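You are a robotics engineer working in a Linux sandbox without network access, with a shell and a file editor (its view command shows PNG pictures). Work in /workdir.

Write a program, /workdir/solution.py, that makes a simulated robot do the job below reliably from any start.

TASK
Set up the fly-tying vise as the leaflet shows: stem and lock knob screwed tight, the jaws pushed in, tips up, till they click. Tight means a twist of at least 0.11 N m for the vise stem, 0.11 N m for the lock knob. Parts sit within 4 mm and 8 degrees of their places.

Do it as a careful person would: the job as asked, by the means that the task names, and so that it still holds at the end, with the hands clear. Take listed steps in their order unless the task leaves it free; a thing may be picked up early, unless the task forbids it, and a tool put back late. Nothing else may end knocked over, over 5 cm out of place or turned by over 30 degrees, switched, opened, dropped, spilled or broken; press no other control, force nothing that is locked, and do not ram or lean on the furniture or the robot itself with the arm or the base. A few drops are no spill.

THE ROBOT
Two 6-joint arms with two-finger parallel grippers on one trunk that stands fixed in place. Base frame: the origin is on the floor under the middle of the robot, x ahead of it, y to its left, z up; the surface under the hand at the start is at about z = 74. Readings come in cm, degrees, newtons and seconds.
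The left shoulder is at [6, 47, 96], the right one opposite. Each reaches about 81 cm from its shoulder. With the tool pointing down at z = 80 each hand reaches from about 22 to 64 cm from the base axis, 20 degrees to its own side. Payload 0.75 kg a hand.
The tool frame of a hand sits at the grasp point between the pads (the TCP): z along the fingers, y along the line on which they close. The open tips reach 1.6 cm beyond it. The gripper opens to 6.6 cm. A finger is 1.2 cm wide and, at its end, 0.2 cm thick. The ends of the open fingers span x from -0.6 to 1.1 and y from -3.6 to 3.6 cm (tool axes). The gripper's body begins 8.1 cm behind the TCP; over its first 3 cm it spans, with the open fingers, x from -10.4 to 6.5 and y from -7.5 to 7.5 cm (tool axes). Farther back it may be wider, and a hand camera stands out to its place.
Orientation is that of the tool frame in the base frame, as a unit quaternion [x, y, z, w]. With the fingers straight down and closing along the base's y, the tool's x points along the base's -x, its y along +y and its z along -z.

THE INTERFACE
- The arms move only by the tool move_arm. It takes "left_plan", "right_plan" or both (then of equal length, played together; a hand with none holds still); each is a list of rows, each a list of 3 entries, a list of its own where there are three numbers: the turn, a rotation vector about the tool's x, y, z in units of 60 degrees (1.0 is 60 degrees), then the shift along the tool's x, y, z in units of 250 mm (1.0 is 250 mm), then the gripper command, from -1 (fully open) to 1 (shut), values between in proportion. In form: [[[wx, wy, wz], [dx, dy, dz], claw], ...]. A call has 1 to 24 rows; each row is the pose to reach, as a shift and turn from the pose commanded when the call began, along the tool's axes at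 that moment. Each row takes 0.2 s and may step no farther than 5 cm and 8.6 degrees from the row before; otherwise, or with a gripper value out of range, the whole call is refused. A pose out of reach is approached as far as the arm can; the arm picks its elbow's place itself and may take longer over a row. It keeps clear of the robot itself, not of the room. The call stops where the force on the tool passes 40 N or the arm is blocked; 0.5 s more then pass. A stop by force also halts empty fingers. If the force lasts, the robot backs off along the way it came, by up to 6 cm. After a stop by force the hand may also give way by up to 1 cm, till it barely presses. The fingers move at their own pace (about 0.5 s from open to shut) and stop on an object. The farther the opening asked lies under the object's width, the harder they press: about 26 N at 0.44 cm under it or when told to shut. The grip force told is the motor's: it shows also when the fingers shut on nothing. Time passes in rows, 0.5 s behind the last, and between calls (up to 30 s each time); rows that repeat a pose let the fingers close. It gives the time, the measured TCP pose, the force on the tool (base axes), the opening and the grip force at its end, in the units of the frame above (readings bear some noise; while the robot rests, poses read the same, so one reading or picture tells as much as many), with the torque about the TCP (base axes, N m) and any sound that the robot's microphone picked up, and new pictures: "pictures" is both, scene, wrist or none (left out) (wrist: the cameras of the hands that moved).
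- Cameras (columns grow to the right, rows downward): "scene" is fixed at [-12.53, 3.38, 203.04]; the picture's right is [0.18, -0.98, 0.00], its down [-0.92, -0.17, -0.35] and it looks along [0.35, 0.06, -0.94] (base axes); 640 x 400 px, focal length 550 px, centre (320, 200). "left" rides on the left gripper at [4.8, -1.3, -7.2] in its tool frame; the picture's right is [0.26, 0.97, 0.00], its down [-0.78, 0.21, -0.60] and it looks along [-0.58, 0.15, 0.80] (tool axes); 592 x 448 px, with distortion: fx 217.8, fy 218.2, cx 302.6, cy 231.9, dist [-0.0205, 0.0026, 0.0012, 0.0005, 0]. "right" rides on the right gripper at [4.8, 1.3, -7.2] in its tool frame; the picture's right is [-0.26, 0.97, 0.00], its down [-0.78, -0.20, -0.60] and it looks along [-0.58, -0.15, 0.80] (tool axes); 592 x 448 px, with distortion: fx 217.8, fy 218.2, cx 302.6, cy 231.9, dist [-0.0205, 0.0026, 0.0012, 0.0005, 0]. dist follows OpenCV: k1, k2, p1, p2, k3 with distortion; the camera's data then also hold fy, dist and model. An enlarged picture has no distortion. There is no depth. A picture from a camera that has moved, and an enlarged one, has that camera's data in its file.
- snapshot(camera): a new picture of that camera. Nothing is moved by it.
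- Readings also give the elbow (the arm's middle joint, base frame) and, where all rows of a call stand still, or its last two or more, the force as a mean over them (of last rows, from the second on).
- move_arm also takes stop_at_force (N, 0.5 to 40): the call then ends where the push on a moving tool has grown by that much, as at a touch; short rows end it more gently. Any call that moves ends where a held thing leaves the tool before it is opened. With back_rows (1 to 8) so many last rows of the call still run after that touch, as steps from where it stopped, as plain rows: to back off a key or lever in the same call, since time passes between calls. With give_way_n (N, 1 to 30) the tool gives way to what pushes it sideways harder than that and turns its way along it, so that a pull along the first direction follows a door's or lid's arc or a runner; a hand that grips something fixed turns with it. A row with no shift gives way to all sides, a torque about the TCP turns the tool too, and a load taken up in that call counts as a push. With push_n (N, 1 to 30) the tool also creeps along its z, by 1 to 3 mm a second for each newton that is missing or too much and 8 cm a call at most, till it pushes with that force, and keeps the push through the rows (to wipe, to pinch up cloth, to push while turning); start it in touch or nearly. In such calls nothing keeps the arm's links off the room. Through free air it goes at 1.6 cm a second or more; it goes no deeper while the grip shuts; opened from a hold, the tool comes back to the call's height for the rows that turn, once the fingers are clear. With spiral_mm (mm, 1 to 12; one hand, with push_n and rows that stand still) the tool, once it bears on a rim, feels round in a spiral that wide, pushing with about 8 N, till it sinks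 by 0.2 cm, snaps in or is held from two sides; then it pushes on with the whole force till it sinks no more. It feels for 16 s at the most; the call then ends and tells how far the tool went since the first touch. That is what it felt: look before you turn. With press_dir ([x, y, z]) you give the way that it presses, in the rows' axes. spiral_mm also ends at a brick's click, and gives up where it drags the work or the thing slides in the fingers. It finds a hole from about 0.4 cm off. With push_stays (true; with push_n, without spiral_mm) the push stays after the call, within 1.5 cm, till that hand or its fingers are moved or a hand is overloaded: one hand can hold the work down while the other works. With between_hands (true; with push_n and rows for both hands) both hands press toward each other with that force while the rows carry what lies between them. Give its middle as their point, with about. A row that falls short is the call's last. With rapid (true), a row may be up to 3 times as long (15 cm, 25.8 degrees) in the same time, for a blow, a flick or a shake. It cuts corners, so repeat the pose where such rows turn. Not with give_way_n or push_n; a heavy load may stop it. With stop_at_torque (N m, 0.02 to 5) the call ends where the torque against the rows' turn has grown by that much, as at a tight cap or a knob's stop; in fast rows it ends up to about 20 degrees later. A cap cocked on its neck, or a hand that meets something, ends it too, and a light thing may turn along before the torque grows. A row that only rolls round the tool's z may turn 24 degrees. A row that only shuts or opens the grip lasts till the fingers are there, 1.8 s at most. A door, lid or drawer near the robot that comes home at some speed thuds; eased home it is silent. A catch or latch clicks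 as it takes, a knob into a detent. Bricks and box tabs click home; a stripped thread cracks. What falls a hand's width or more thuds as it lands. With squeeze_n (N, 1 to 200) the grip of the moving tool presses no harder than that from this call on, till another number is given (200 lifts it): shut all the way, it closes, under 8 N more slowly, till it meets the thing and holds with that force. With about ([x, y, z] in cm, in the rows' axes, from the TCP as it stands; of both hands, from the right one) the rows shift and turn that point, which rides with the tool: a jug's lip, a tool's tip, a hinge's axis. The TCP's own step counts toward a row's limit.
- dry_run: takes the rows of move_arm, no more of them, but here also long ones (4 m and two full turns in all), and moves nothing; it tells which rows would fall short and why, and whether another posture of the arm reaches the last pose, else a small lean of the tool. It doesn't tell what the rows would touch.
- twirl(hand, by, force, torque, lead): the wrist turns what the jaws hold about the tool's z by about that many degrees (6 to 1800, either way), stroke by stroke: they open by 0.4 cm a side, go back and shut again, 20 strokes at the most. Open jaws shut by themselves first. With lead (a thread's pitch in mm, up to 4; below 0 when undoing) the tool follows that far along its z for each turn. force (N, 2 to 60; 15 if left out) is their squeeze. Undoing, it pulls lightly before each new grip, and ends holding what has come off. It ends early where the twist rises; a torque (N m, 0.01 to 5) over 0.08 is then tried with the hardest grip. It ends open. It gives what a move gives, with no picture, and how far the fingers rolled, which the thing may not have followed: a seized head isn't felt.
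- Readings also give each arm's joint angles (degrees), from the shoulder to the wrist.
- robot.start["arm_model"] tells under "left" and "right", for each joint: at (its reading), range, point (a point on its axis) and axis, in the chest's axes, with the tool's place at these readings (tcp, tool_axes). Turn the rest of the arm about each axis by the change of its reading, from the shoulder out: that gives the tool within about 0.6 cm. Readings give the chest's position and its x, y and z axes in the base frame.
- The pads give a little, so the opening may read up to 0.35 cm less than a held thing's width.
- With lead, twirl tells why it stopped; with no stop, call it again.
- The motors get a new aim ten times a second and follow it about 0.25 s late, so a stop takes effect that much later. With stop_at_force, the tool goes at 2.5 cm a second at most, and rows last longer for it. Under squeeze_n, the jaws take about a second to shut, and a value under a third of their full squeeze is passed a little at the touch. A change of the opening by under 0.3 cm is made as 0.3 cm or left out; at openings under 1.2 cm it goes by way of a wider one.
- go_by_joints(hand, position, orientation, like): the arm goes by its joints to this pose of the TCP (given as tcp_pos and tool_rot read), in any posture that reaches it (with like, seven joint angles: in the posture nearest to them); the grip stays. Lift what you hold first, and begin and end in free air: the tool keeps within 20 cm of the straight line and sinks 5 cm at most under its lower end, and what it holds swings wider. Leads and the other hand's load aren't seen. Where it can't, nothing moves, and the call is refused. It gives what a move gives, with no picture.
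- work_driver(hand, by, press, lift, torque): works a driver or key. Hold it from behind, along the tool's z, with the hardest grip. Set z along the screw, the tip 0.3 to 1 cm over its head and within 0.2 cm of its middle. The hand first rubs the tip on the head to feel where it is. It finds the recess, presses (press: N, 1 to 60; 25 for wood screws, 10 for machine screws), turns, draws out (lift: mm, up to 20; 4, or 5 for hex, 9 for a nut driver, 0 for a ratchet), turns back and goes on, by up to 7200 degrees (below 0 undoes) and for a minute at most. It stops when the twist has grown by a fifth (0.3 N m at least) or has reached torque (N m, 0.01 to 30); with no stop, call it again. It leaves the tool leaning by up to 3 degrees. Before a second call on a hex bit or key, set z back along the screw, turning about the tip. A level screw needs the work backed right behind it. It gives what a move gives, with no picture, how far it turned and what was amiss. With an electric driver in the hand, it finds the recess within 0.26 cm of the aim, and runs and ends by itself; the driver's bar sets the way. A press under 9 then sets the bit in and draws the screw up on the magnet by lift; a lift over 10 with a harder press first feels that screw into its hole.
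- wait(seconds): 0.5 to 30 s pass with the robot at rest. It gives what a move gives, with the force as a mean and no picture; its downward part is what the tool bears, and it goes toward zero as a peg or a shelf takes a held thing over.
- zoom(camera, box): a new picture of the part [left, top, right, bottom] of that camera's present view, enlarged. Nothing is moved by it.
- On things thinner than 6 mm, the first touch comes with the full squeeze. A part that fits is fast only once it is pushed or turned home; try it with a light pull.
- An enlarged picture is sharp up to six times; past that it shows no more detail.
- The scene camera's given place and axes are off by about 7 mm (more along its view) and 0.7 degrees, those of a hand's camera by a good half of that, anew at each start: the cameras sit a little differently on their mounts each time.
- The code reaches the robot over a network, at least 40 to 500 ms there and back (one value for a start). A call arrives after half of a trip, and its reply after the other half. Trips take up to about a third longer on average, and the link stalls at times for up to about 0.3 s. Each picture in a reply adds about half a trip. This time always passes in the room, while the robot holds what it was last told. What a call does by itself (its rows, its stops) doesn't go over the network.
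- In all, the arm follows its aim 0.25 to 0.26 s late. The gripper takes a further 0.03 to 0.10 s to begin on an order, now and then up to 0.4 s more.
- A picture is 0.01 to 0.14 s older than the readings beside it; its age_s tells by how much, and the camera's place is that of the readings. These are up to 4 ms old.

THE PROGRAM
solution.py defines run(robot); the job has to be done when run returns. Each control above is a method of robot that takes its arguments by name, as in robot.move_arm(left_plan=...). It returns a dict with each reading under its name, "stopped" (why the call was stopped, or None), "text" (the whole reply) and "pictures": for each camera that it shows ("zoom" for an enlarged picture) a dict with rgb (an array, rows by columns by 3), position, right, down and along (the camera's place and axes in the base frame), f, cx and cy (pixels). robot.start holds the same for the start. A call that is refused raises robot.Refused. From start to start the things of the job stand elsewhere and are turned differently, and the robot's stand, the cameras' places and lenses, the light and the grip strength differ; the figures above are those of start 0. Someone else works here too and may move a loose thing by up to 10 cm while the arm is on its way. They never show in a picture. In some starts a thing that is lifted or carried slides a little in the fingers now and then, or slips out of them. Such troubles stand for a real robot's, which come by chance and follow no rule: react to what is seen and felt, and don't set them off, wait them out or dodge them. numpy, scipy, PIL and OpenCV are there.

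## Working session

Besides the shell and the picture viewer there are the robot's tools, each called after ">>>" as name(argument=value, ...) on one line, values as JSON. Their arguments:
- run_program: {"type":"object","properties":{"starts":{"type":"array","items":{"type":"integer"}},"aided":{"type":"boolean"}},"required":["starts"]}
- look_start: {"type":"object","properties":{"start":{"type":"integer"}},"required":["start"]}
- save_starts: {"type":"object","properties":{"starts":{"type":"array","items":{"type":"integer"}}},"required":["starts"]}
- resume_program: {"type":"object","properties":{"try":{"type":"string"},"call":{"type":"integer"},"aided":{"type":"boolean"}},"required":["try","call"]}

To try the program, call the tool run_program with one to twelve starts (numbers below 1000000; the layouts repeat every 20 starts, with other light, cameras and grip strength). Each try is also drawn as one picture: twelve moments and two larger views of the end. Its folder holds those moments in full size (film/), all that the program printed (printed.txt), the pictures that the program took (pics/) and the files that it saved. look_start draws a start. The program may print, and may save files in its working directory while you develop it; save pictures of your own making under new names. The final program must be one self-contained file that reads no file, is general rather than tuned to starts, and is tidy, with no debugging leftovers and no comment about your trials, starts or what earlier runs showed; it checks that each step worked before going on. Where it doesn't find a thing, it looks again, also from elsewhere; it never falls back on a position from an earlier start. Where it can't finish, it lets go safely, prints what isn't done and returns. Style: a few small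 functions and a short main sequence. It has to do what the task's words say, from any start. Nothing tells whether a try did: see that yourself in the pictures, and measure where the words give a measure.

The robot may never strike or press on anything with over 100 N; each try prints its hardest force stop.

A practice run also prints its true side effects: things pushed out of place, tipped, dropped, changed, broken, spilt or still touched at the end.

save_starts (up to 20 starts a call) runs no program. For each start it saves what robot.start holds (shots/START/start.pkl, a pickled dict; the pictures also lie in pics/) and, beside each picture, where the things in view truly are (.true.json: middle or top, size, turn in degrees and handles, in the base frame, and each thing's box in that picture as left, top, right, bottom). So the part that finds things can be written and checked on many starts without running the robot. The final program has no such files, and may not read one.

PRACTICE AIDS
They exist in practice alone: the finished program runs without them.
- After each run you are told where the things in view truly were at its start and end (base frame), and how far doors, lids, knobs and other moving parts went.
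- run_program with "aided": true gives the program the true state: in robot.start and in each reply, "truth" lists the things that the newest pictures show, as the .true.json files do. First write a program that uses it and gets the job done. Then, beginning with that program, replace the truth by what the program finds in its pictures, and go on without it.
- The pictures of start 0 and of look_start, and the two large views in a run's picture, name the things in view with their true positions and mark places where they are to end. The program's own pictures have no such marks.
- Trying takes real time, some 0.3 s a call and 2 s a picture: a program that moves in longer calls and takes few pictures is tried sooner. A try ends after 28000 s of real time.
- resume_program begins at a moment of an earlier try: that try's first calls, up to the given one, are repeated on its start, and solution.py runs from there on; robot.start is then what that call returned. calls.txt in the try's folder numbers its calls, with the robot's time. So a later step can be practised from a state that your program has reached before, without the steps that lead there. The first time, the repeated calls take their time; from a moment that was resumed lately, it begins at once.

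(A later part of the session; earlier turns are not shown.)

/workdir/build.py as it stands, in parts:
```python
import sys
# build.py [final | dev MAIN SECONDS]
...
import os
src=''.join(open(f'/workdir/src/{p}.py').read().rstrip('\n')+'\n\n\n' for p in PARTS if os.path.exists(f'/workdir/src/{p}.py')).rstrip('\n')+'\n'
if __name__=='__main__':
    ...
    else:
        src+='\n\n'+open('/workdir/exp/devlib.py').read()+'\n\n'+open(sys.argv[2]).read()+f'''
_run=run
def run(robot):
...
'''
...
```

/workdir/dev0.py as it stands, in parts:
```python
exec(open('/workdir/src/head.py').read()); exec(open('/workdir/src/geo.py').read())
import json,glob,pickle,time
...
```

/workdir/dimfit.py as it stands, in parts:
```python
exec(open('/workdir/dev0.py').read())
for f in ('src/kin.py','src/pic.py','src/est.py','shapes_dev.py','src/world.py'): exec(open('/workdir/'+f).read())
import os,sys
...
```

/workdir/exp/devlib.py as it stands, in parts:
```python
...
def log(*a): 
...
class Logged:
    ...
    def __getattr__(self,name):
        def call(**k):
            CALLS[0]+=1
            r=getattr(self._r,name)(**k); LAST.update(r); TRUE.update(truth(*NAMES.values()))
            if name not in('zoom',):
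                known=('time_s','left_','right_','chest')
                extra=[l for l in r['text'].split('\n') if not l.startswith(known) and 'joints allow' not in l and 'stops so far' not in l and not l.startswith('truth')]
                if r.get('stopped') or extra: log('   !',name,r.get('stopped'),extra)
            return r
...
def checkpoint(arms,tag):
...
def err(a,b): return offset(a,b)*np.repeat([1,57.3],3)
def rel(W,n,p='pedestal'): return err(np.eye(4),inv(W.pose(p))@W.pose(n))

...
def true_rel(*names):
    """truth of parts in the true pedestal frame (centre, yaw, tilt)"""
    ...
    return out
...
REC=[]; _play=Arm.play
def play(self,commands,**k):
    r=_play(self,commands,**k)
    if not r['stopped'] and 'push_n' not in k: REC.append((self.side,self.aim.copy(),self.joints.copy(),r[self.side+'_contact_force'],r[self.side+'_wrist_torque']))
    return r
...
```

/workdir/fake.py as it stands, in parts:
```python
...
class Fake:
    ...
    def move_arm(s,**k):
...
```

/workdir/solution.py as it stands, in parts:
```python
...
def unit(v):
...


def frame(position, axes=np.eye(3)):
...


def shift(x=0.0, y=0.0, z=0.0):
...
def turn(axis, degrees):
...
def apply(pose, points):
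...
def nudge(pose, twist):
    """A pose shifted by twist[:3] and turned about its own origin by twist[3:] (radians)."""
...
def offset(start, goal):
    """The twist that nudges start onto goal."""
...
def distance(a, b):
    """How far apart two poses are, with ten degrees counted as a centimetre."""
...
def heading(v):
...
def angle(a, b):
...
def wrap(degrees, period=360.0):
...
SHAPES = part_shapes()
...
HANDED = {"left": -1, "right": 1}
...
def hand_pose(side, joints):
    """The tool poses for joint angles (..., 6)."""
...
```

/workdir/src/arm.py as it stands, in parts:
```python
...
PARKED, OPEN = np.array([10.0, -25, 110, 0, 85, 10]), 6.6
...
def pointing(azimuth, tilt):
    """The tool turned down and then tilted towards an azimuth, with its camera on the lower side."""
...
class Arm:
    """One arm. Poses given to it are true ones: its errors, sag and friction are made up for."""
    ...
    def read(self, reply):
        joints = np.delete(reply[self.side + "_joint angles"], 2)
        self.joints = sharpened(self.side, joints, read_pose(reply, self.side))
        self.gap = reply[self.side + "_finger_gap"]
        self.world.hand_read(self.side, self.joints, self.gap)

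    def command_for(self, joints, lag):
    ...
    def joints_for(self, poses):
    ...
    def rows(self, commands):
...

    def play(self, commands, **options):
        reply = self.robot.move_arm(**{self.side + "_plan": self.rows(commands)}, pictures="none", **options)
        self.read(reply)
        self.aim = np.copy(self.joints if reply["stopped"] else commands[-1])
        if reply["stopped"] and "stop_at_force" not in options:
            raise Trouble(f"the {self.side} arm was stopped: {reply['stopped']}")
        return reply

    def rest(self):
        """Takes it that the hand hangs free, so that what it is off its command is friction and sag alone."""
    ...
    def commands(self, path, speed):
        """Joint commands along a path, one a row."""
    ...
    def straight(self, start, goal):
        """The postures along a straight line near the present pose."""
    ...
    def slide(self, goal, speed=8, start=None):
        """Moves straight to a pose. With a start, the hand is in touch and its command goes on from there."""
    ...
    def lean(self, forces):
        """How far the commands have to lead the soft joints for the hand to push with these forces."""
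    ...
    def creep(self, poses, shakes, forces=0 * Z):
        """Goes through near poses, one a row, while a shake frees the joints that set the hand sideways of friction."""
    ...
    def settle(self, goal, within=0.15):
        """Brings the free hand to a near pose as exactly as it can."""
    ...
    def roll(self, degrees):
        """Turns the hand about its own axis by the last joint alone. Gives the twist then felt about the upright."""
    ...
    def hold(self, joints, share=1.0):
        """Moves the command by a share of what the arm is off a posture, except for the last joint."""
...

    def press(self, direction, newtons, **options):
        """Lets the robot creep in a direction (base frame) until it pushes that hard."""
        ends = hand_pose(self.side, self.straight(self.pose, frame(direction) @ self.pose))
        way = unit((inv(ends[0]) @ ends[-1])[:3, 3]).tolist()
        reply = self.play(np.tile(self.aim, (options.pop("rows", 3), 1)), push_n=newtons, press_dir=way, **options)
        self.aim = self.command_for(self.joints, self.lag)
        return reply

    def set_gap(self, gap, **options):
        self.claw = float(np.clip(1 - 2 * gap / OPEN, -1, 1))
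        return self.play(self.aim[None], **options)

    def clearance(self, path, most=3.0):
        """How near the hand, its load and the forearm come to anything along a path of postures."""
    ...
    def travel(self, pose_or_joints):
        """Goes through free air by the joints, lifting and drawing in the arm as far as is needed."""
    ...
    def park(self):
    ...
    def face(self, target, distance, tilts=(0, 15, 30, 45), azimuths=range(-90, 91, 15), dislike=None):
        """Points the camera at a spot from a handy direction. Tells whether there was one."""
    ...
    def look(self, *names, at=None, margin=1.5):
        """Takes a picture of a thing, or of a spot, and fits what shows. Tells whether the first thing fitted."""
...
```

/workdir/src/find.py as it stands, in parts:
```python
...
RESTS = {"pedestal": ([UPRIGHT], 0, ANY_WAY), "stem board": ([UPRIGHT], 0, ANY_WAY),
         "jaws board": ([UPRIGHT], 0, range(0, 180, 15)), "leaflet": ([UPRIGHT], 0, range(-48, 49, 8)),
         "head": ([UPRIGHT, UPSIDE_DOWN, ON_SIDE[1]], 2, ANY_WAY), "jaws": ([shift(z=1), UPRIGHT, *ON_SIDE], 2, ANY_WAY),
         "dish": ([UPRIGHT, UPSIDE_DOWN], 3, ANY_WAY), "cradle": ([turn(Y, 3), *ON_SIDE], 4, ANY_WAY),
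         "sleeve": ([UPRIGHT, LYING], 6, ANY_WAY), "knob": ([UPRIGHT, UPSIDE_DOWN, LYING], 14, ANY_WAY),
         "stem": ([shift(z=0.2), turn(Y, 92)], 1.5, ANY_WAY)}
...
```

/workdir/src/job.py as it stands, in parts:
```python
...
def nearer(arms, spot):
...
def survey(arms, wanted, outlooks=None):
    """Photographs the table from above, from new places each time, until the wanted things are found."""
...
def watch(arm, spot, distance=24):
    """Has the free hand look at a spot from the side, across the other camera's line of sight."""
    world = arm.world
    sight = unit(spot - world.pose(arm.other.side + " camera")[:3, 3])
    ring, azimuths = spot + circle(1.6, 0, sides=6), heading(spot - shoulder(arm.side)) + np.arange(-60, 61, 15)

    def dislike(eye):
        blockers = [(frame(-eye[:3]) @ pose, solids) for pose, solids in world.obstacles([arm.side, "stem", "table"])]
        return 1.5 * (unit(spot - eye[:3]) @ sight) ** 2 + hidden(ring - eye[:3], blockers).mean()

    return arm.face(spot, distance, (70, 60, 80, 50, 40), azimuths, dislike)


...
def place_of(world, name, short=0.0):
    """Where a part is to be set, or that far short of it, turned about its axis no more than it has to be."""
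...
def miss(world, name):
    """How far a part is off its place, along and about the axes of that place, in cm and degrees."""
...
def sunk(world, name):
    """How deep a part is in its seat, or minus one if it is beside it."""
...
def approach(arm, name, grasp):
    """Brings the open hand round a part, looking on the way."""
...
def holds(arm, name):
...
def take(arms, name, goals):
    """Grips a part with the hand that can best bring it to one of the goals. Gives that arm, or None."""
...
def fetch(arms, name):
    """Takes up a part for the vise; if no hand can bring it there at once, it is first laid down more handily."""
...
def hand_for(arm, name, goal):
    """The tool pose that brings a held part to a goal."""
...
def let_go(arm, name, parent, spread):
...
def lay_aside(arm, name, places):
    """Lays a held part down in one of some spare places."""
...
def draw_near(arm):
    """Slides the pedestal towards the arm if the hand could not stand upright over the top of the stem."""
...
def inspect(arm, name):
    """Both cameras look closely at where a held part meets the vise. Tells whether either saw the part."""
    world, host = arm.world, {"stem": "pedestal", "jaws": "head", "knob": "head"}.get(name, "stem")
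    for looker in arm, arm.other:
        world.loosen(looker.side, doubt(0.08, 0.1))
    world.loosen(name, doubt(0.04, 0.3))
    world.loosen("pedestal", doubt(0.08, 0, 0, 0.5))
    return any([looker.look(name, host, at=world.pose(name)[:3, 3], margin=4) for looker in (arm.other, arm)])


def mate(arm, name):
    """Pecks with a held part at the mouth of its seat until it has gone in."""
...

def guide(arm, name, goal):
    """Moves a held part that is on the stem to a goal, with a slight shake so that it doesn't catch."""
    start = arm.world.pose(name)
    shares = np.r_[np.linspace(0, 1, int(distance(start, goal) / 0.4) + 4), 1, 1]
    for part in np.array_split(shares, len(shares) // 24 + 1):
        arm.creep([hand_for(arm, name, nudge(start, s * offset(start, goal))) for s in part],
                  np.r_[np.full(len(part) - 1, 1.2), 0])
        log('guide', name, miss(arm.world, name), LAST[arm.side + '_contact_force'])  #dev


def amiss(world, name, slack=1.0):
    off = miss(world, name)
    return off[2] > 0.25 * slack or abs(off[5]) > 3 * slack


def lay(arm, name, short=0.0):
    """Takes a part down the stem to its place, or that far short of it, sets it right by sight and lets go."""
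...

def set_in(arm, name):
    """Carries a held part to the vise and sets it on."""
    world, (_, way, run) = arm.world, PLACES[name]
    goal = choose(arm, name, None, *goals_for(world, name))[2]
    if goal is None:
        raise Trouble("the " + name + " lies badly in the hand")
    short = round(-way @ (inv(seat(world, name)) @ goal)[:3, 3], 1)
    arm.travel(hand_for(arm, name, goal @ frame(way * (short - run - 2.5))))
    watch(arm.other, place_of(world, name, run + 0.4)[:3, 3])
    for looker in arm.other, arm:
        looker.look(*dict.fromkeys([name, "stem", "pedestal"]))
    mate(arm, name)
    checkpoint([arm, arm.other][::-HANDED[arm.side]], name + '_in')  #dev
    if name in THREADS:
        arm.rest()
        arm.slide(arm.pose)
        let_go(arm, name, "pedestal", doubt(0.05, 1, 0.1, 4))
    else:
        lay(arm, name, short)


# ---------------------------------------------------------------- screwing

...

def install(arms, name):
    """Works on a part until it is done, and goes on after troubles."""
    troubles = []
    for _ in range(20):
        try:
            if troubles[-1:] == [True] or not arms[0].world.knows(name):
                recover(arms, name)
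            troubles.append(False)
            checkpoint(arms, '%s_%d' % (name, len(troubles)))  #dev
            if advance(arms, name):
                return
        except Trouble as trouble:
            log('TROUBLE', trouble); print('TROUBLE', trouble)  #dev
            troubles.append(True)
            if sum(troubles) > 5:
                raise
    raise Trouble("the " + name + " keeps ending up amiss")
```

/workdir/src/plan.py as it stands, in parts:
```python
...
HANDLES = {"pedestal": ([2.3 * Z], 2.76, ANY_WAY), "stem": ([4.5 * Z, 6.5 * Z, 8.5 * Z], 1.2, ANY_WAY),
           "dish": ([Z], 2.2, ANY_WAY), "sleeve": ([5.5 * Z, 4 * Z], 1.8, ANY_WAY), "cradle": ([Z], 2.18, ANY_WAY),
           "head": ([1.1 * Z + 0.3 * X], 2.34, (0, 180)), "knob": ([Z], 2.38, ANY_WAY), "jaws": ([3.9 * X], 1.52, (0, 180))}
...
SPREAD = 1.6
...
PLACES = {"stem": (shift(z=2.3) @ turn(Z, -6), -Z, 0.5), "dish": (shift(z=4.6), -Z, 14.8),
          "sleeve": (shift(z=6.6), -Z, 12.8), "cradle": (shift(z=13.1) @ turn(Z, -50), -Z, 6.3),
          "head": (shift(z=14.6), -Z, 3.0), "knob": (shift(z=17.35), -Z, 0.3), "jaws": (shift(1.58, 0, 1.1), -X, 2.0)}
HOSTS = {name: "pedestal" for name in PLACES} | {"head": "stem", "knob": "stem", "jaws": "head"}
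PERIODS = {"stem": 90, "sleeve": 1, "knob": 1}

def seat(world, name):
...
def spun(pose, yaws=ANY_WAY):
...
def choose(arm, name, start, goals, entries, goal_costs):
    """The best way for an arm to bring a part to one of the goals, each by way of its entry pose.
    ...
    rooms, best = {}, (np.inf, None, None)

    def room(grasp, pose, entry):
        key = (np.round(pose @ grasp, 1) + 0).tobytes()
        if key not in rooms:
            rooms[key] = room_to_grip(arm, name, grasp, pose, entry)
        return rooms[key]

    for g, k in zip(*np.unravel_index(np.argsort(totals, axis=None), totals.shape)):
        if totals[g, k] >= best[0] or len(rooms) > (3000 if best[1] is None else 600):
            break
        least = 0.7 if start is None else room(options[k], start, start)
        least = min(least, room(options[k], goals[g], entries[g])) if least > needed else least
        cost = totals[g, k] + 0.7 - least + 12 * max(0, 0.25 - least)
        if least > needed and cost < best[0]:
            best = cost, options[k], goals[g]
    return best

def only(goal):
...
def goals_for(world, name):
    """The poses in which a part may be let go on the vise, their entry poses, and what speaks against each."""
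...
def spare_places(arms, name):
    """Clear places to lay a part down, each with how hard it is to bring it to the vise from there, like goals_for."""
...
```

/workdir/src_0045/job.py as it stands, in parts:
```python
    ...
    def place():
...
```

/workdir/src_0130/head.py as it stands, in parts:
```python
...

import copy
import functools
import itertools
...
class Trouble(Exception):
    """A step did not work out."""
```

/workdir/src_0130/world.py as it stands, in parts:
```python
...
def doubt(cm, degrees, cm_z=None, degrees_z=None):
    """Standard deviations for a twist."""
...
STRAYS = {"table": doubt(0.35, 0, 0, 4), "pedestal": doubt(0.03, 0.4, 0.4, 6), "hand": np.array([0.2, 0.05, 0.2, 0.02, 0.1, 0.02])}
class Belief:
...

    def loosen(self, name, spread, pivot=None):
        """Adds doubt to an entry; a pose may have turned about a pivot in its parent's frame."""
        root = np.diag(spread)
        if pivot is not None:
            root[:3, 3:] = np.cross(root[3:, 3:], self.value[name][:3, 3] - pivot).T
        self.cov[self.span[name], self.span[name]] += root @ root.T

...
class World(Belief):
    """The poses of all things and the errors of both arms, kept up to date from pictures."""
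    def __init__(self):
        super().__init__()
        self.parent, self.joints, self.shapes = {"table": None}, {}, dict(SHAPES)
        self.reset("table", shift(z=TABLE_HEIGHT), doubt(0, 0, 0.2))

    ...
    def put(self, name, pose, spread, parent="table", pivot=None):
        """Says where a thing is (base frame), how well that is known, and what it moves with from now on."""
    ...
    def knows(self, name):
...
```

```bash
cd /workdir && cp -r src src_0215 && python3 - <<'EOF'
import re
def sub(path, old, new, count=1):
    s=open(path).read()
    assert s.count(old)>=1, (path, old[:60])
    assert count!=1 or s.count(old)==1, (path, 'many', old[:60])
    open(path,'w').write(s.replace(old,new))
A='src/arm.py'; J='src/job.py'; P='src/plan.py'; W='src/world.py'
sub(A,'''    def play(self, commands, **options):
        reply = self.robot.move_arm(**{self.side + "_plan": self.rows(commands)}, pictures="none", **options)
        self.read(reply)
        self.aim = np.copy(self.joints if reply["stopped"] else commands[-1])
        if reply["stopped"] and "stop_at_force" not in options:
            raise Trouble(f"the {self.side} arm was stopped: {reply['stopped']}")
        return reply
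''','''    def play(self, commands):
        try:
            reply = self.robot.move_arm(**{self.side + "_plan": self.rows(commands)}, pictures="none")
        except self.robot.Refused as refusal:
            raise Trouble(f"a move was refused: {refusal}") from None
        self.read(reply)
        self.aim = np.copy(self.joints if reply["stopped"] or "out of reach" in reply["text"] else commands[-1])
        if reply["stopped"]:
            raise Trouble(f"the {self.side} arm was stopped: {reply['stopped']}")
        return reply
''')
sub(A,'''        self.gap = reply[self.side + "_finger_gap"]
''','''        self.gap, self.force = reply[self.side + "_finger_gap"], np.array(reply[self.side + "_contact_force"])
''')
sub(A,'''    def press(self, direction, newtons, **options):
        """Lets the robot creep in a direction (base frame) until it pushes that hard."""
        ends = hand_pose(self.side, self.straight(self.pose, frame(direction) @ self.pose))
        way = unit((inv(ends[0]) @ ends[-1])[:3, 3]).tolist()
        reply = self.play(np.tile(self.aim, (options.pop("rows", 3), 1)), push_n=newtons, press_dir=way, **options)
        self.aim = self.command_for(self.joints, self.lag)
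        return reply

    def set_gap(self, gap, **options):
        self.claw = float(np.clip(1 - 2 * gap / OPEN, -1, 1))
        return self.play(self.aim[None], **options)
''','''    def bearable(self, force):
        """A force with its level part cut down to what the soft joints put up before they count as blocked."""
        forces = np.linspace(force, force * Z, 41)
        ends = hand_pose(self.side, self.joints + self.lean(forces))[:, :3, 3]
        return forces[np.argmax(norm(ends - hand_pose(self.side, self.joints)[:3, 3], axis=1) < 7.3)]

    def ease(self):
        """Gives way until the hand no longer pushes on anything."""
        self.play(self.aim[None])
        for _ in range(8):
            if norm(self.force) > 7:
                self.play((self.aim + self.lean(4 * unit(self.force)))[None])
        self.rest()

    def set_gap(self, gap):
        self.claw = float(np.clip(1 - 2 * gap / OPEN, -1, 1))
        self.play(self.aim[None])
''')
sub(W,'''    def loosen(self, name, spread, pivot=None):
        """Adds doubt to an entry; a pose may have turned about a pivot in its parent's frame."""
        root = np.diag(spread)
''','''    def loosen(self, name, spread, pivot=None, own_axes=False):
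        """Adds doubt to an entry; a pose may have turned about a pivot in its parent's frame."""
        root = np.kron(np.eye(2), self.value[name][:3, :3]) * spread if own_axes else np.diag(spread)
''')
sub(W,'''        self.parent, self.joints, self.shapes = {"table": None}, {}, dict(SHAPES)
''','''        self.parent, self.joints, self.shapes, self.fastened = {"table": None}, {}, dict(SHAPES), set()
''')
sub(P,'''    for g, k in zip(*np.unravel_index(np.argsort(totals, axis=None), totals.shape)):
''','''    for g, k in zip(*np.divmod(np.argsort(totals, axis=None), max(len(options), 1))):
''')
sub(P,'''PERIODS = {''','''MATES = {name: "stem" for name in PLACES} | {"stem": "pedestal", "knob": "head", "jaws": "head"}
PERIODS = {''')
s=open(J).read()
a=s.index('def guide(arm, name, goal):'); b=s.index('def amiss(')
s=s[:a]+'''def wiggle(arm, name, goal):
    """Frees a part that has caught on a shoulder of the stem, by turning it to and fro under a light push."""
    arm.creep([arm.pose] * 2, np.zeros(2))
    inspect(arm, name)
    here = shift(z=(arm.world.pose(name) - goal)[2, 3]) @ goal
    yaws = np.r_[0, 0, 3, 6, 2, -2, -6, -3, 2, 5, 0, -4, 0, 0]
    arm.creep([hand_for(arm, name, here @ turn(Z, yaw)) for yaw in yaws], np.r_[np.full(13, 2.2), 0],
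              np.outer(np.minimum(np.arange(14), 6), -Z))
    log('wiggle', name, miss(arm.world, name), arm.force, true_rel(name))  #dev


def guide(arm, name, goal):
    """Takes a held part down the stem to a goal, slowly past the shoulders, with a slight shake."""
    world, catches = arm.world, 0
    while catches < 4:
        start, stride = world.pose(name), 0.9 if sunk(world, name) < 3.6 else 7
        drop = (start - goal)[2, 3]
        end = shift(z=max(drop - stride, 0)) @ goal
        shares = np.r_[np.linspace(0, 1, min(int(distance(start, end) / 0.4) + 3, 22)), 1, 1]
        arm.creep([hand_for(arm, name, nudge(start, s * offset(start, end))) for s in shares],
                  np.r_[np.full(len(shares) - 1, 1.2), 0])
        log('guide', name, miss(world, name), arm.force)  #dev
        if drop < stride:
            return
        if (start - world.pose(name))[2, 3] < 0.3 * stride:
            catches += 1
            wiggle(arm, name, goal)
    raise Trouble("the " + name + " catches on the stem")


'''+s[b:]
s=s.replace('''    world, host = arm.world, {"stem": "pedestal", "jaws": "head", "knob": "head"}.get(name, "stem")
''','''    world = arm.world
''').replace('looker.look(name, host, at=','looker.look(name, MATES[name], at=')
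a=s.index('def set_in(arm, name):'); b=s.index('# ---------------------------------------------------------------- screwing')
s=s[:a]+'''def steady(arm):
    """Grips the vise high on its stem, by the cradle or the sleeve. Gives the name of the part gripped."""
    world = arm.world
    plans = [(*choose(arm, name, world.pose(name), *only(world.pose(name))), name) for name in ("cradle", "sleeve")]
    cost, grasp, _, name = min(plans, key=lambda plan: plan[0] + 0.7 * (plan[3] == "sleeve"))
    if grasp is None:
        raise Trouble("the vise cannot be steadied")
    log('steady', name, arm.side, '%.2f' % cost, grasp[:3, 3], 'tilt %.0f' % (angle(-grasp[:3, 2], Z) * np.sign(-grasp[2, 0])))  #dev
    approach(arm, name, grasp)
    arm.set_gap(0)
    arm.rest()
    if not holds(arm, name):
        raise Trouble("the grip on the " + name + " missed")
    return name


def click(arm):
    """Pushes the held jaws home, harder and harder, while the other hand holds against that."""
    world, holder, (_, way, run) = arm.world, arm.other, PLACES["jaws"]
    inward = place_of(world, "jaws")[:3, :3] @ way
    for _ in range(5):
        left = run - sunk(world, "jaws")
        if 0.35 < left < run:
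            arm.creep([hand_for(arm, "jaws", place_of(world, "jaws", max(left - 0.5, 0)))] * 8, [1.5] * 7 + [0], 3 * inward)
            inspect(arm, "jaws")
            log('slide', miss(world, 'jaws'), arm.force, true_rel('jaws'))  #dev
    held = steady(holder)
    checkpoint([arm, holder][::-HANDED[arm.side]], 'steadied')  #dev
    poses = {holder: holder.pose, arm: arm.pose}

    def press(newtons):
        push = arm.bearable(newtons * inward)
        against = holder.bearable(-1.1 * push - min(2 * newtons, 8 + newtons / 2) * Z)
        heard = holder.creep([poses[holder]] * 3, np.zeros(3), against)["text"]
        heard += arm.creep([poses[arm]] * 5, [1.5] * 4 + [0], push)["text"]
        log('press', newtons, push, arm.force, '|', against, holder.force, '|', err(poses[arm], arm.pose), err(poses[holder], holder.pose), true_rel('jaws'))  #dev
        return "snap" in heard

    for newtons in [4, 8, *range(10, 29, 2)]:
        if press(newtons):
            world.fastened.add("jaws")
            break
    for newtons in [*range(newtons - 4, 0, -4), 0]:
        press(newtons)
    let_go(holder, held, "pedestal", doubt(0.02, 0.5, 0.1, 4))
    let_go(arm, "jaws", "pedestal", doubt(0.2, 2))
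    world.loosen("pedestal", doubt(0.3, 0, 0, 3))
    if "jaws" not in world.fastened:
        raise Trouble("the jaws do not click")


def set_in(arm, name):
    """Carries a held part to the vise and sets it on."""
    world, (_, way, run) = arm.world, PLACES[name]
    goal = choose(arm, name, None, *goals_for(world, name))[2]
    if goal is None:
        raise Trouble("the " + name + " lies badly in the hand")
    short = round(-way @ (inv(seat(world, name)) @ goal)[:3, 3], 1)
    arm.travel(hand_for(arm, name, goal @ frame(way * (short - run - 2.5))))
    watch(arm.other, place_of(world, name, run + 0.4)[:3, 3])
    for looker in arm.other, arm:
        looker.look(*dict.fromkeys([name, MATES[name], "pedestal"]))
    if name == "stem":
        world.loosen(name, doubt(0, 0, 0, 5), own_axes=True)
        arm.other.look(name, at=apply(world.pose(name), 15.6 * Z), margin=2)
    mate(arm, name)
    checkpoint([arm, arm.other][::-HANDED[arm.side]], name + '_in')  #dev
    if name in THREADS:
        arm.rest()
        arm.slide(arm.pose)
        let_go(arm, name, "pedestal", doubt(0.05, 1, 0.1, 4))
    elif name == "jaws":
        click(arm)
    else:
        lay(arm, name, short)


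# ---------------------------------------------------------------- screwing

# For each threaded part: the heights of the hand and of the tight part over the table, its width, lead and travel,
# and the size and number of the steps by which it is turned on once it resists.
THREADS = {"stem": (19.0, 1.8, 0.8, 0.125, 0.5, 4, 4), "knob": (20.9, 18.55, 2.38, 0.1, 0.6, 8, 12)}
FARTHEST = 55.2


def straddle(arm, name):
    """Brings the open hand down over a threaded part that sits in its place."""
    world, (height, _, width, *_), guide_part = arm.world, THREADS[name], "head" if name == "knob" else name

    def spot(below=0):
        return apply(world.pose(guide_part), (height - below - world.value[guide_part][2, 3]) * Z)

    def grasp():
        options = spun(frame(spot()) @ pointing(heading(world.pose(guide_part)[:3, 0]), 0), range(0, 360, 90))
        return options[np.abs(arm.joints_for(options)[:, 5]).argmin()]

    arm.travel(PARKED)
    watch(arm.other, spot(1))
    if not arm.other.look(*dict.fromkeys([name, guide_part]), at=spot(1), margin=3):
        raise Trouble("the " + name + " has not stayed in its seat")
    arm.other.park()
    arm.set_gap(width + SPREAD)
    arm.travel(grasp() @ shift(z=-3.5))
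    for back in 2, 0:
        arm.look(guide_part, "pedestal", at=spot(2), margin=5)
        arm.settle(grasp() @ shift(z=-back))
    log('straddle', err(grasp(), arm.pose), miss(world, name), true_rel(name))  #dev


def square_yaw(arm):
    """How far the square that the hand is tightening has yet to turn to face along the pedestal."""
    return wrap(heading((inv(arm.world.pose("pedestal")) @ arm.pose)[:3, 1]) + 3, 90)


def tighten(arm, name):
    """Turns a part home stroke by stroke, in short steps where it may come tight. Gives how far, if it did come tight."""
    world, (_, home, width, lead, travel, fine, steps), sign = arm.world, THREADS[name], HANDED[arm.side]
    free, posture = 360 * min(world.value[name][2, 3] - home, travel) / lead - 300, arm.joints
    arm.play(arm.command_for(posture, 0)[None])
    idle = np.median([arm.roll(degrees) for degrees in (-30, 10, 10, 10)][1:])
    arm.set_gap(0)
    if abs(arm.gap - width + 0.1) > 0.25:
        raise Trouble("the grip on the " + name + " missed")
    turned = twist = strained = 0
    while strained < steps and twist < (0.17 if name == "stem" and square_yaw(arm) < 0 else 0.22):
        if turned > 360 * travel / lead + 700:
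            raise Trouble("the " + name + " does not come tight")
        if sign * arm.aim[5] > 150:
            arm.set_gap(width + 1.4)
            arm.roll(-270)
            arm.hold(posture, 0.7)
            arm.set_gap(0)
        step = min(165 - sign * arm.aim[5], max(free - turned, 30 if twist < 0.07 else fine))
        twist = arm.roll(step) - idle
        turned, strained = turned + step, (strained + 1) * (twist > 0.1)
        log('turn %.0f twist %.2f idle %.2f lag %.1f gap %.2f z %.2f' % (turned, twist, idle, (arm.aim - arm.joints)[5], arm.gap, arm.pose[2, 3]))  #dev
    arm.set_gap(width + SPREAD)
    arm.rest()
    return turned


def screw(arm, name):
    """Screws a part tight. If it came tight early, it has to be seen to be down."""
    world, (height, home, _, lead, travel, *_) = arm.world, THREADS[name]
    straddle(arm, name)
    checkpoint([arm, arm.other], name + '_straddled')  #dev
    early = tighten(arm, name) < 300 * travel / lead
    pose = world.pose("pedestal") @ shift(z=home) @ turn(Z, square_yaw(arm))
    log('hand yaw %.1f' % square_yaw(arm))  #dev
    world.put(name, pose, doubt(0.02, 0.1, 0.3 if early else 0.03, 4), "pedestal")
    world.loosen("pedestal", doubt(0.3, 0, 0, 3))
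    arm.slide(shift(z=3) @ arm.pose)
    arm.look("pedestal", "stem")
    arm.travel(PARKED)
    top = apply(world.pose("pedestal"), (height - 1) * Z)
    watch(arm.other, top)
    arm.other.look("pedestal", "stem")
    seen = arm.other.look(name, at=top, margin=3)
    log('tight', name, early, seen, rel(world, name), true_rel(name, 'head', 'dish', 'cradle'))  #dev
    if not early or seen and world.value[name][2, 3] < home + 0.3:
        world.fastened.add(name)


# ---------------------------------------------------------------- the job

def free_hands(arms, name):
    """Lets go safely of whatever is held, and backs both hands away."""
    world = arms[0].world
    for arm in arms:
        arm.ease()
    for arm in sorted(arms, key=lambda arm: world.parent.get(name) == arm.side):
        if world.parent.get(name) == arm.side and holds(arm, name):
            if sunk(world, name) > 0.3:
                let_go(arm, name, "pedestal", STRAYS["pedestal"])
            else:
                arm.slide(frame(world.pose("pedestal")[:3, :3] @ PLACES[name][1] * -2) @ arm.pose)
                lay_aside(arm, name, spare_places(arms, name))
        elif arm.clearance(arm.joints[None]) < 2.5:
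            arm.set_gap(max(arm.gap + 0.8, HANDLES[name][1] + SPREAD))
            arm.slide(arm.pose @ shift(z=-5))


def recover(arms, name):
    """After some trouble, frees the hands and finds out anew where the part and the things round it are."""
    world, outlooks = arms[0].world, None
    free_hands(arms, name)
    if world.knows(name):
        spot = world.pose(name)[:3, 3]
        outlooks = {nearer(arms, spot).side: [spot[:2] + [0, 5], spot[:2] - [0, 5]]}
    if name not in world.fastened:
        world.parent.pop(name, None)
    survey(arms, ["pedestal", name], outlooks)


def advance(arms, name):
    """Takes the next step for a part, by where it is now. Tells whether it is done."""
    world, where = arms[0].world, arms[0].world.parent[name]
    if name in world.fastened:
        return True
    if where == "table":
        if name == "stem":
            draw_near(arms[0])
        fetch(arms, name)
    elif where in HANDED:
        set_in(arms[where == "right"], name)
    elif name in THREADS:
        screw(arms[0], name)
    elif name == "jaws" or amiss(world, name):
        arm = take(arms, name, only(place_of(world, name)))
        if not arm:
            raise Trouble("the " + name + " cannot be reached to set it right")
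        click(arm) if name == "jaws" else lay(arm, name)
    else:
        return True
    return False


'''+s[s.index('def install(arms, name):'):].rstrip('\n')+'''


def review(arms, name):
    """Looks from above whether a part that turns freely on the stem still points the right way, and sets it right."""
    world, (left, right) = arms[0].world, arms
    right.park()
    left.face(apply(world.pose("pedestal"), [5, -3, 14]), 25)
    world.loosen(name, doubt(0, 0, 0, 8))
    if not (left.look("pedestal") and left.look(name, "pedestal")):
        world.parent.pop(name)
    else:  #dev
        log('review', name, miss(world, name), true_rel(name))  #dev
    install(arms, name)


def run(robot):
    world = World()
    arms = [Arm(robot, world, side) for side in HANDED]
    arms[0].other, arms[1].other = arms[::-1]
    steps = [(install, name) for name in PLACES] + [(review, "dish"), (review, "cradle")]
    try:
        survey(arms, ["pedestal", "stem"])
        while steps:
            steps[0][0](arms, steps[0][1])
            steps.pop(0)
    except Trouble as trouble:
        print(f"Stopped: {trouble}. Not done:", ", ".join(f"{step.__name__} the {name}" for step, name in steps))
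        with contextlib.suppress(Trouble):
            free_hands(arms, steps[0][1])
    for arm in arms:
        with contextlib.suppress(Trouble):
            arm.park()
    log('END', true_rel(*PLACES))  #dev
'''
open(J,'w').write(s)
sub('src/head.py','import copy\n','import contextlib\nimport copy\n')
EOF
cat > exp/none.py <<'EOF'
EOF
python3 - <<'EOF'
s=open('/workdir/exp/devlib.py').read()
s=s.replace("if not l.startswith(known) and 'joints allow' not in l and 'stops so far' not in l","if not l.startswith(known) and 'joints allow' not in l and 'stops so far' not in l").replace("def play(self,commands,**k):\n    r=_play(self,commands,**k)\n    if not r['stopped'] and 'push_n' not in k:","def play(self,commands):\n    r=_play(self,commands)\n    if not r['stopped']:")
open('/workdir/exp/devlib.py','w').write(s)
EOF
grep -n "survey(arms, \[\"pedestal\", \"stem\"\])" src/job.py; python3 build.py dev exp/none.py 2400 && python3 -c "
import ast;ast.parse(open('/workdir/solution.py').read())"; python3 -m pyflakes solution.py 2>&1 | head
```

```text
558:        survey(arms, ["pedestal", "stem"])
python3.13: No module named pyflakes
```

```bash
cd /workdir && python3 - <<'EOF'
def sub(path, old, new):
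    s=open(path).read(); assert s.count(old)==1,(old,s.count(old)); open(path,'w').write(s.replace(old,new))
J='src/job.py'
sub(J,'''    try:
        survey(arms, ["pedestal", "stem"])
        while steps:''','''    with contextlib.suppress(Trouble):
        survey(arms, list(RESTS))
    try:
        while steps:''')
sub(J,'''            if troubles[-1:] == [True] or not arms[0].world.knows(name):''','''            if troubles[-1:] == [True] or not all(map(arms[0].world.knows, ("pedestal", name))):''')
EOF
cat > sub.py <<'EOF'
def sub(path, old, new):
    path='/workdir/src/'+path+'.py' if '/' not in path else path
    s=open(path).read(); assert s.count(old)==1,(old,s.count(old)); open(path,'w').write(s.replace(old,new))
EOF
python3 build.py dev exp/none.py 2400
```

```text
(no output)
```

>>> run_program(starts=[11,15], aided=true)

```text
start 11: the program ran to its end; ended at 1111 s after 683 calls; force stops 2, the hardest at 47 N; side effects: none; picture: runs/033_start11/film.png
truly, at the start (base frame, cm): vise pedestal middle [42.4, 6.3, 75.4], turned 36.0 degrees; clippings dish middle [45.9, 35.7, 75.8], turned -107.0 degrees; spacer sleeve middle [51.8, -7.7, 78.0], turned -108.0 degrees; bobbin cradle middle [39.7, 35.9, 77.2], turned -107.0 degrees; rotary head middle [40.9, -11.3, 75.9], turned 71.0 degrees; vise stem middle [48.0, -19.5, 83.8], turned -90.0 degrees; lock knob middle [42.9, -18.6, 75.5], turned 57.0 degrees; vise jaws middle [51.2, 31.7, 77.2], turned 64.0 degrees; vise stem board middle [44.0, -14.5, 75.0], turned -90.0 degrees; vise jaws board middle [45.6, 34.0, 74.9], turned -107.0 degrees; leaflet middle [72.2, 1.8, 87.3], turned -92.0 degrees
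truly, at the end (base frame, cm): vise pedestal middle [41.8, 7.2, 75.4], turned 43.0 degrees; clippings dish middle [42.0, 7.4, 79.6], turned 44.0 degrees; spacer sleeve middle [44.7, 9.9, 83.9], turned -124.0 degrees; bobbin cradle middle [39.9, 13.8, 89.3], turned -39.0 degrees; rotary head middle [44.0, 11.2, 91.4], turned -149.0 degrees; vise stem middle [44.7, 10.0, 84.6], turned -137.0 degrees; lock knob middle [44.7, 10.0, 93.3], turned -27.0 degrees; vise jaws middle [40.2, 5.7, 92.0], turned -49.0 degrees; vise jaws board middle [45.6, 34.0, 74.9], turned -107.0 degrees
TROUBLE the left arm was stopped: stopped in row 5 (left hand): the held thing left the tool; the commanded pose is now the measured one
TROUBLE the left arm was stopped: stopped in row 3 (left hand): the force on the tool passed its limit at 47 N (the readings are from after the stop); the commanded pose is now the measured one
TROUBLE there is no place to lay the dish down
TROUBLE the cradle is not where it was
TROUBLE the cradle is not where it was
TROUBLE the cradle is not where it was
TROUBLE the cradle is not where it was
TROUBLE the cradle is not where it was
TROUBLE the left arm was stopped: stopped in row 1 (left hand): the force on the tool passed its limit at 42 N (the readings are from after the stop); the commanded pose is now the measured one
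Stopped: the left arm was stopped: stopped in row 1 (left hand): the force on the tool passed its limit at 42 N (the readings are from after the stop); the commanded pose is now the measured one. Not done: review the cradle
wall 1073 cpu 179

start 15: the program ran to its end; ended at 1125 s after 761 calls; force stops 0; side effects: none; picture: runs/033_start15/film.png
truly, at the start (base frame, cm): vise pedestal middle [41.3, 9.4, 75.4], turned -31.0 degrees; clippings dish middle [37.7, 33.6, 75.8], turned -97.0 degrees; spacer sleeve middle [43.9, -8.9, 78.0], turned -92.0 degrees; bobbin cradle middle [31.5, 32.7, 77.2], turned -97.0 degrees; rotary head middle [36.2, -10.5, 75.9], turned 71.0 degrees; vise stem middle [43.1, -18.9, 83.8], turned -92.0 degrees; lock knob middle [34.8, -24.4, 75.2], turned -6.0 degrees; vise jaws middle [43.5, 30.5, 77.2], turned 74.0 degrees; vise stem board middle [39.3, -13.8, 75.0], turned -92.0 degrees; leaflet middle [65.3, 10.7, 87.3], turned -100.0 degrees; vise jaws board middle [37.7, 31.9, 74.9], turned -97.0 degrees
truly, at the end (base frame, cm): vise pedestal middle [41.0, 8.3, 75.4], turned -39.0 degrees; clippings dish middle [42.0, 8.9, 79.6], turned -56.0 degrees; spacer sleeve middle [44.1, 5.8, 83.9], turned -148.0 degrees; bobbin cradle middle [43.8, 11.9, 89.6], turned -87.0 degrees; rotary head middle [45.3, 6.5, 91.4], turned 127.0 degrees; vise stem middle [44.1, 5.8, 84.6], turned -134.0 degrees; lock knob middle [44.1, 5.8, 93.3], turned 100.0 degrees; vise jaws middle [39.7, 10.1, 92.0], turned -176.0 degrees; vise jaws board middle [37.7, 31.9, 74.9], turned -97.0 degrees
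TROUBLE there is no way to take the dish
TROUBLE there is no way to take the dish
TROUBLE the left arm was stopped: stopped in row 2 (left hand): the held thing left the tool; the commanded pose is now the measured one
TROUBLE the dish catches on the stem
TROUBLE the dish is not where it was
TROUBLE the dish is not where it was
TROUBLE the dish is not where it was
TROUBLE the dish is not where it was
TROUBLE the dish is not where it was
Stopped: the dish is not where it was. Not done: review the dish, review the cradle
wall 1139 cpu 186
```

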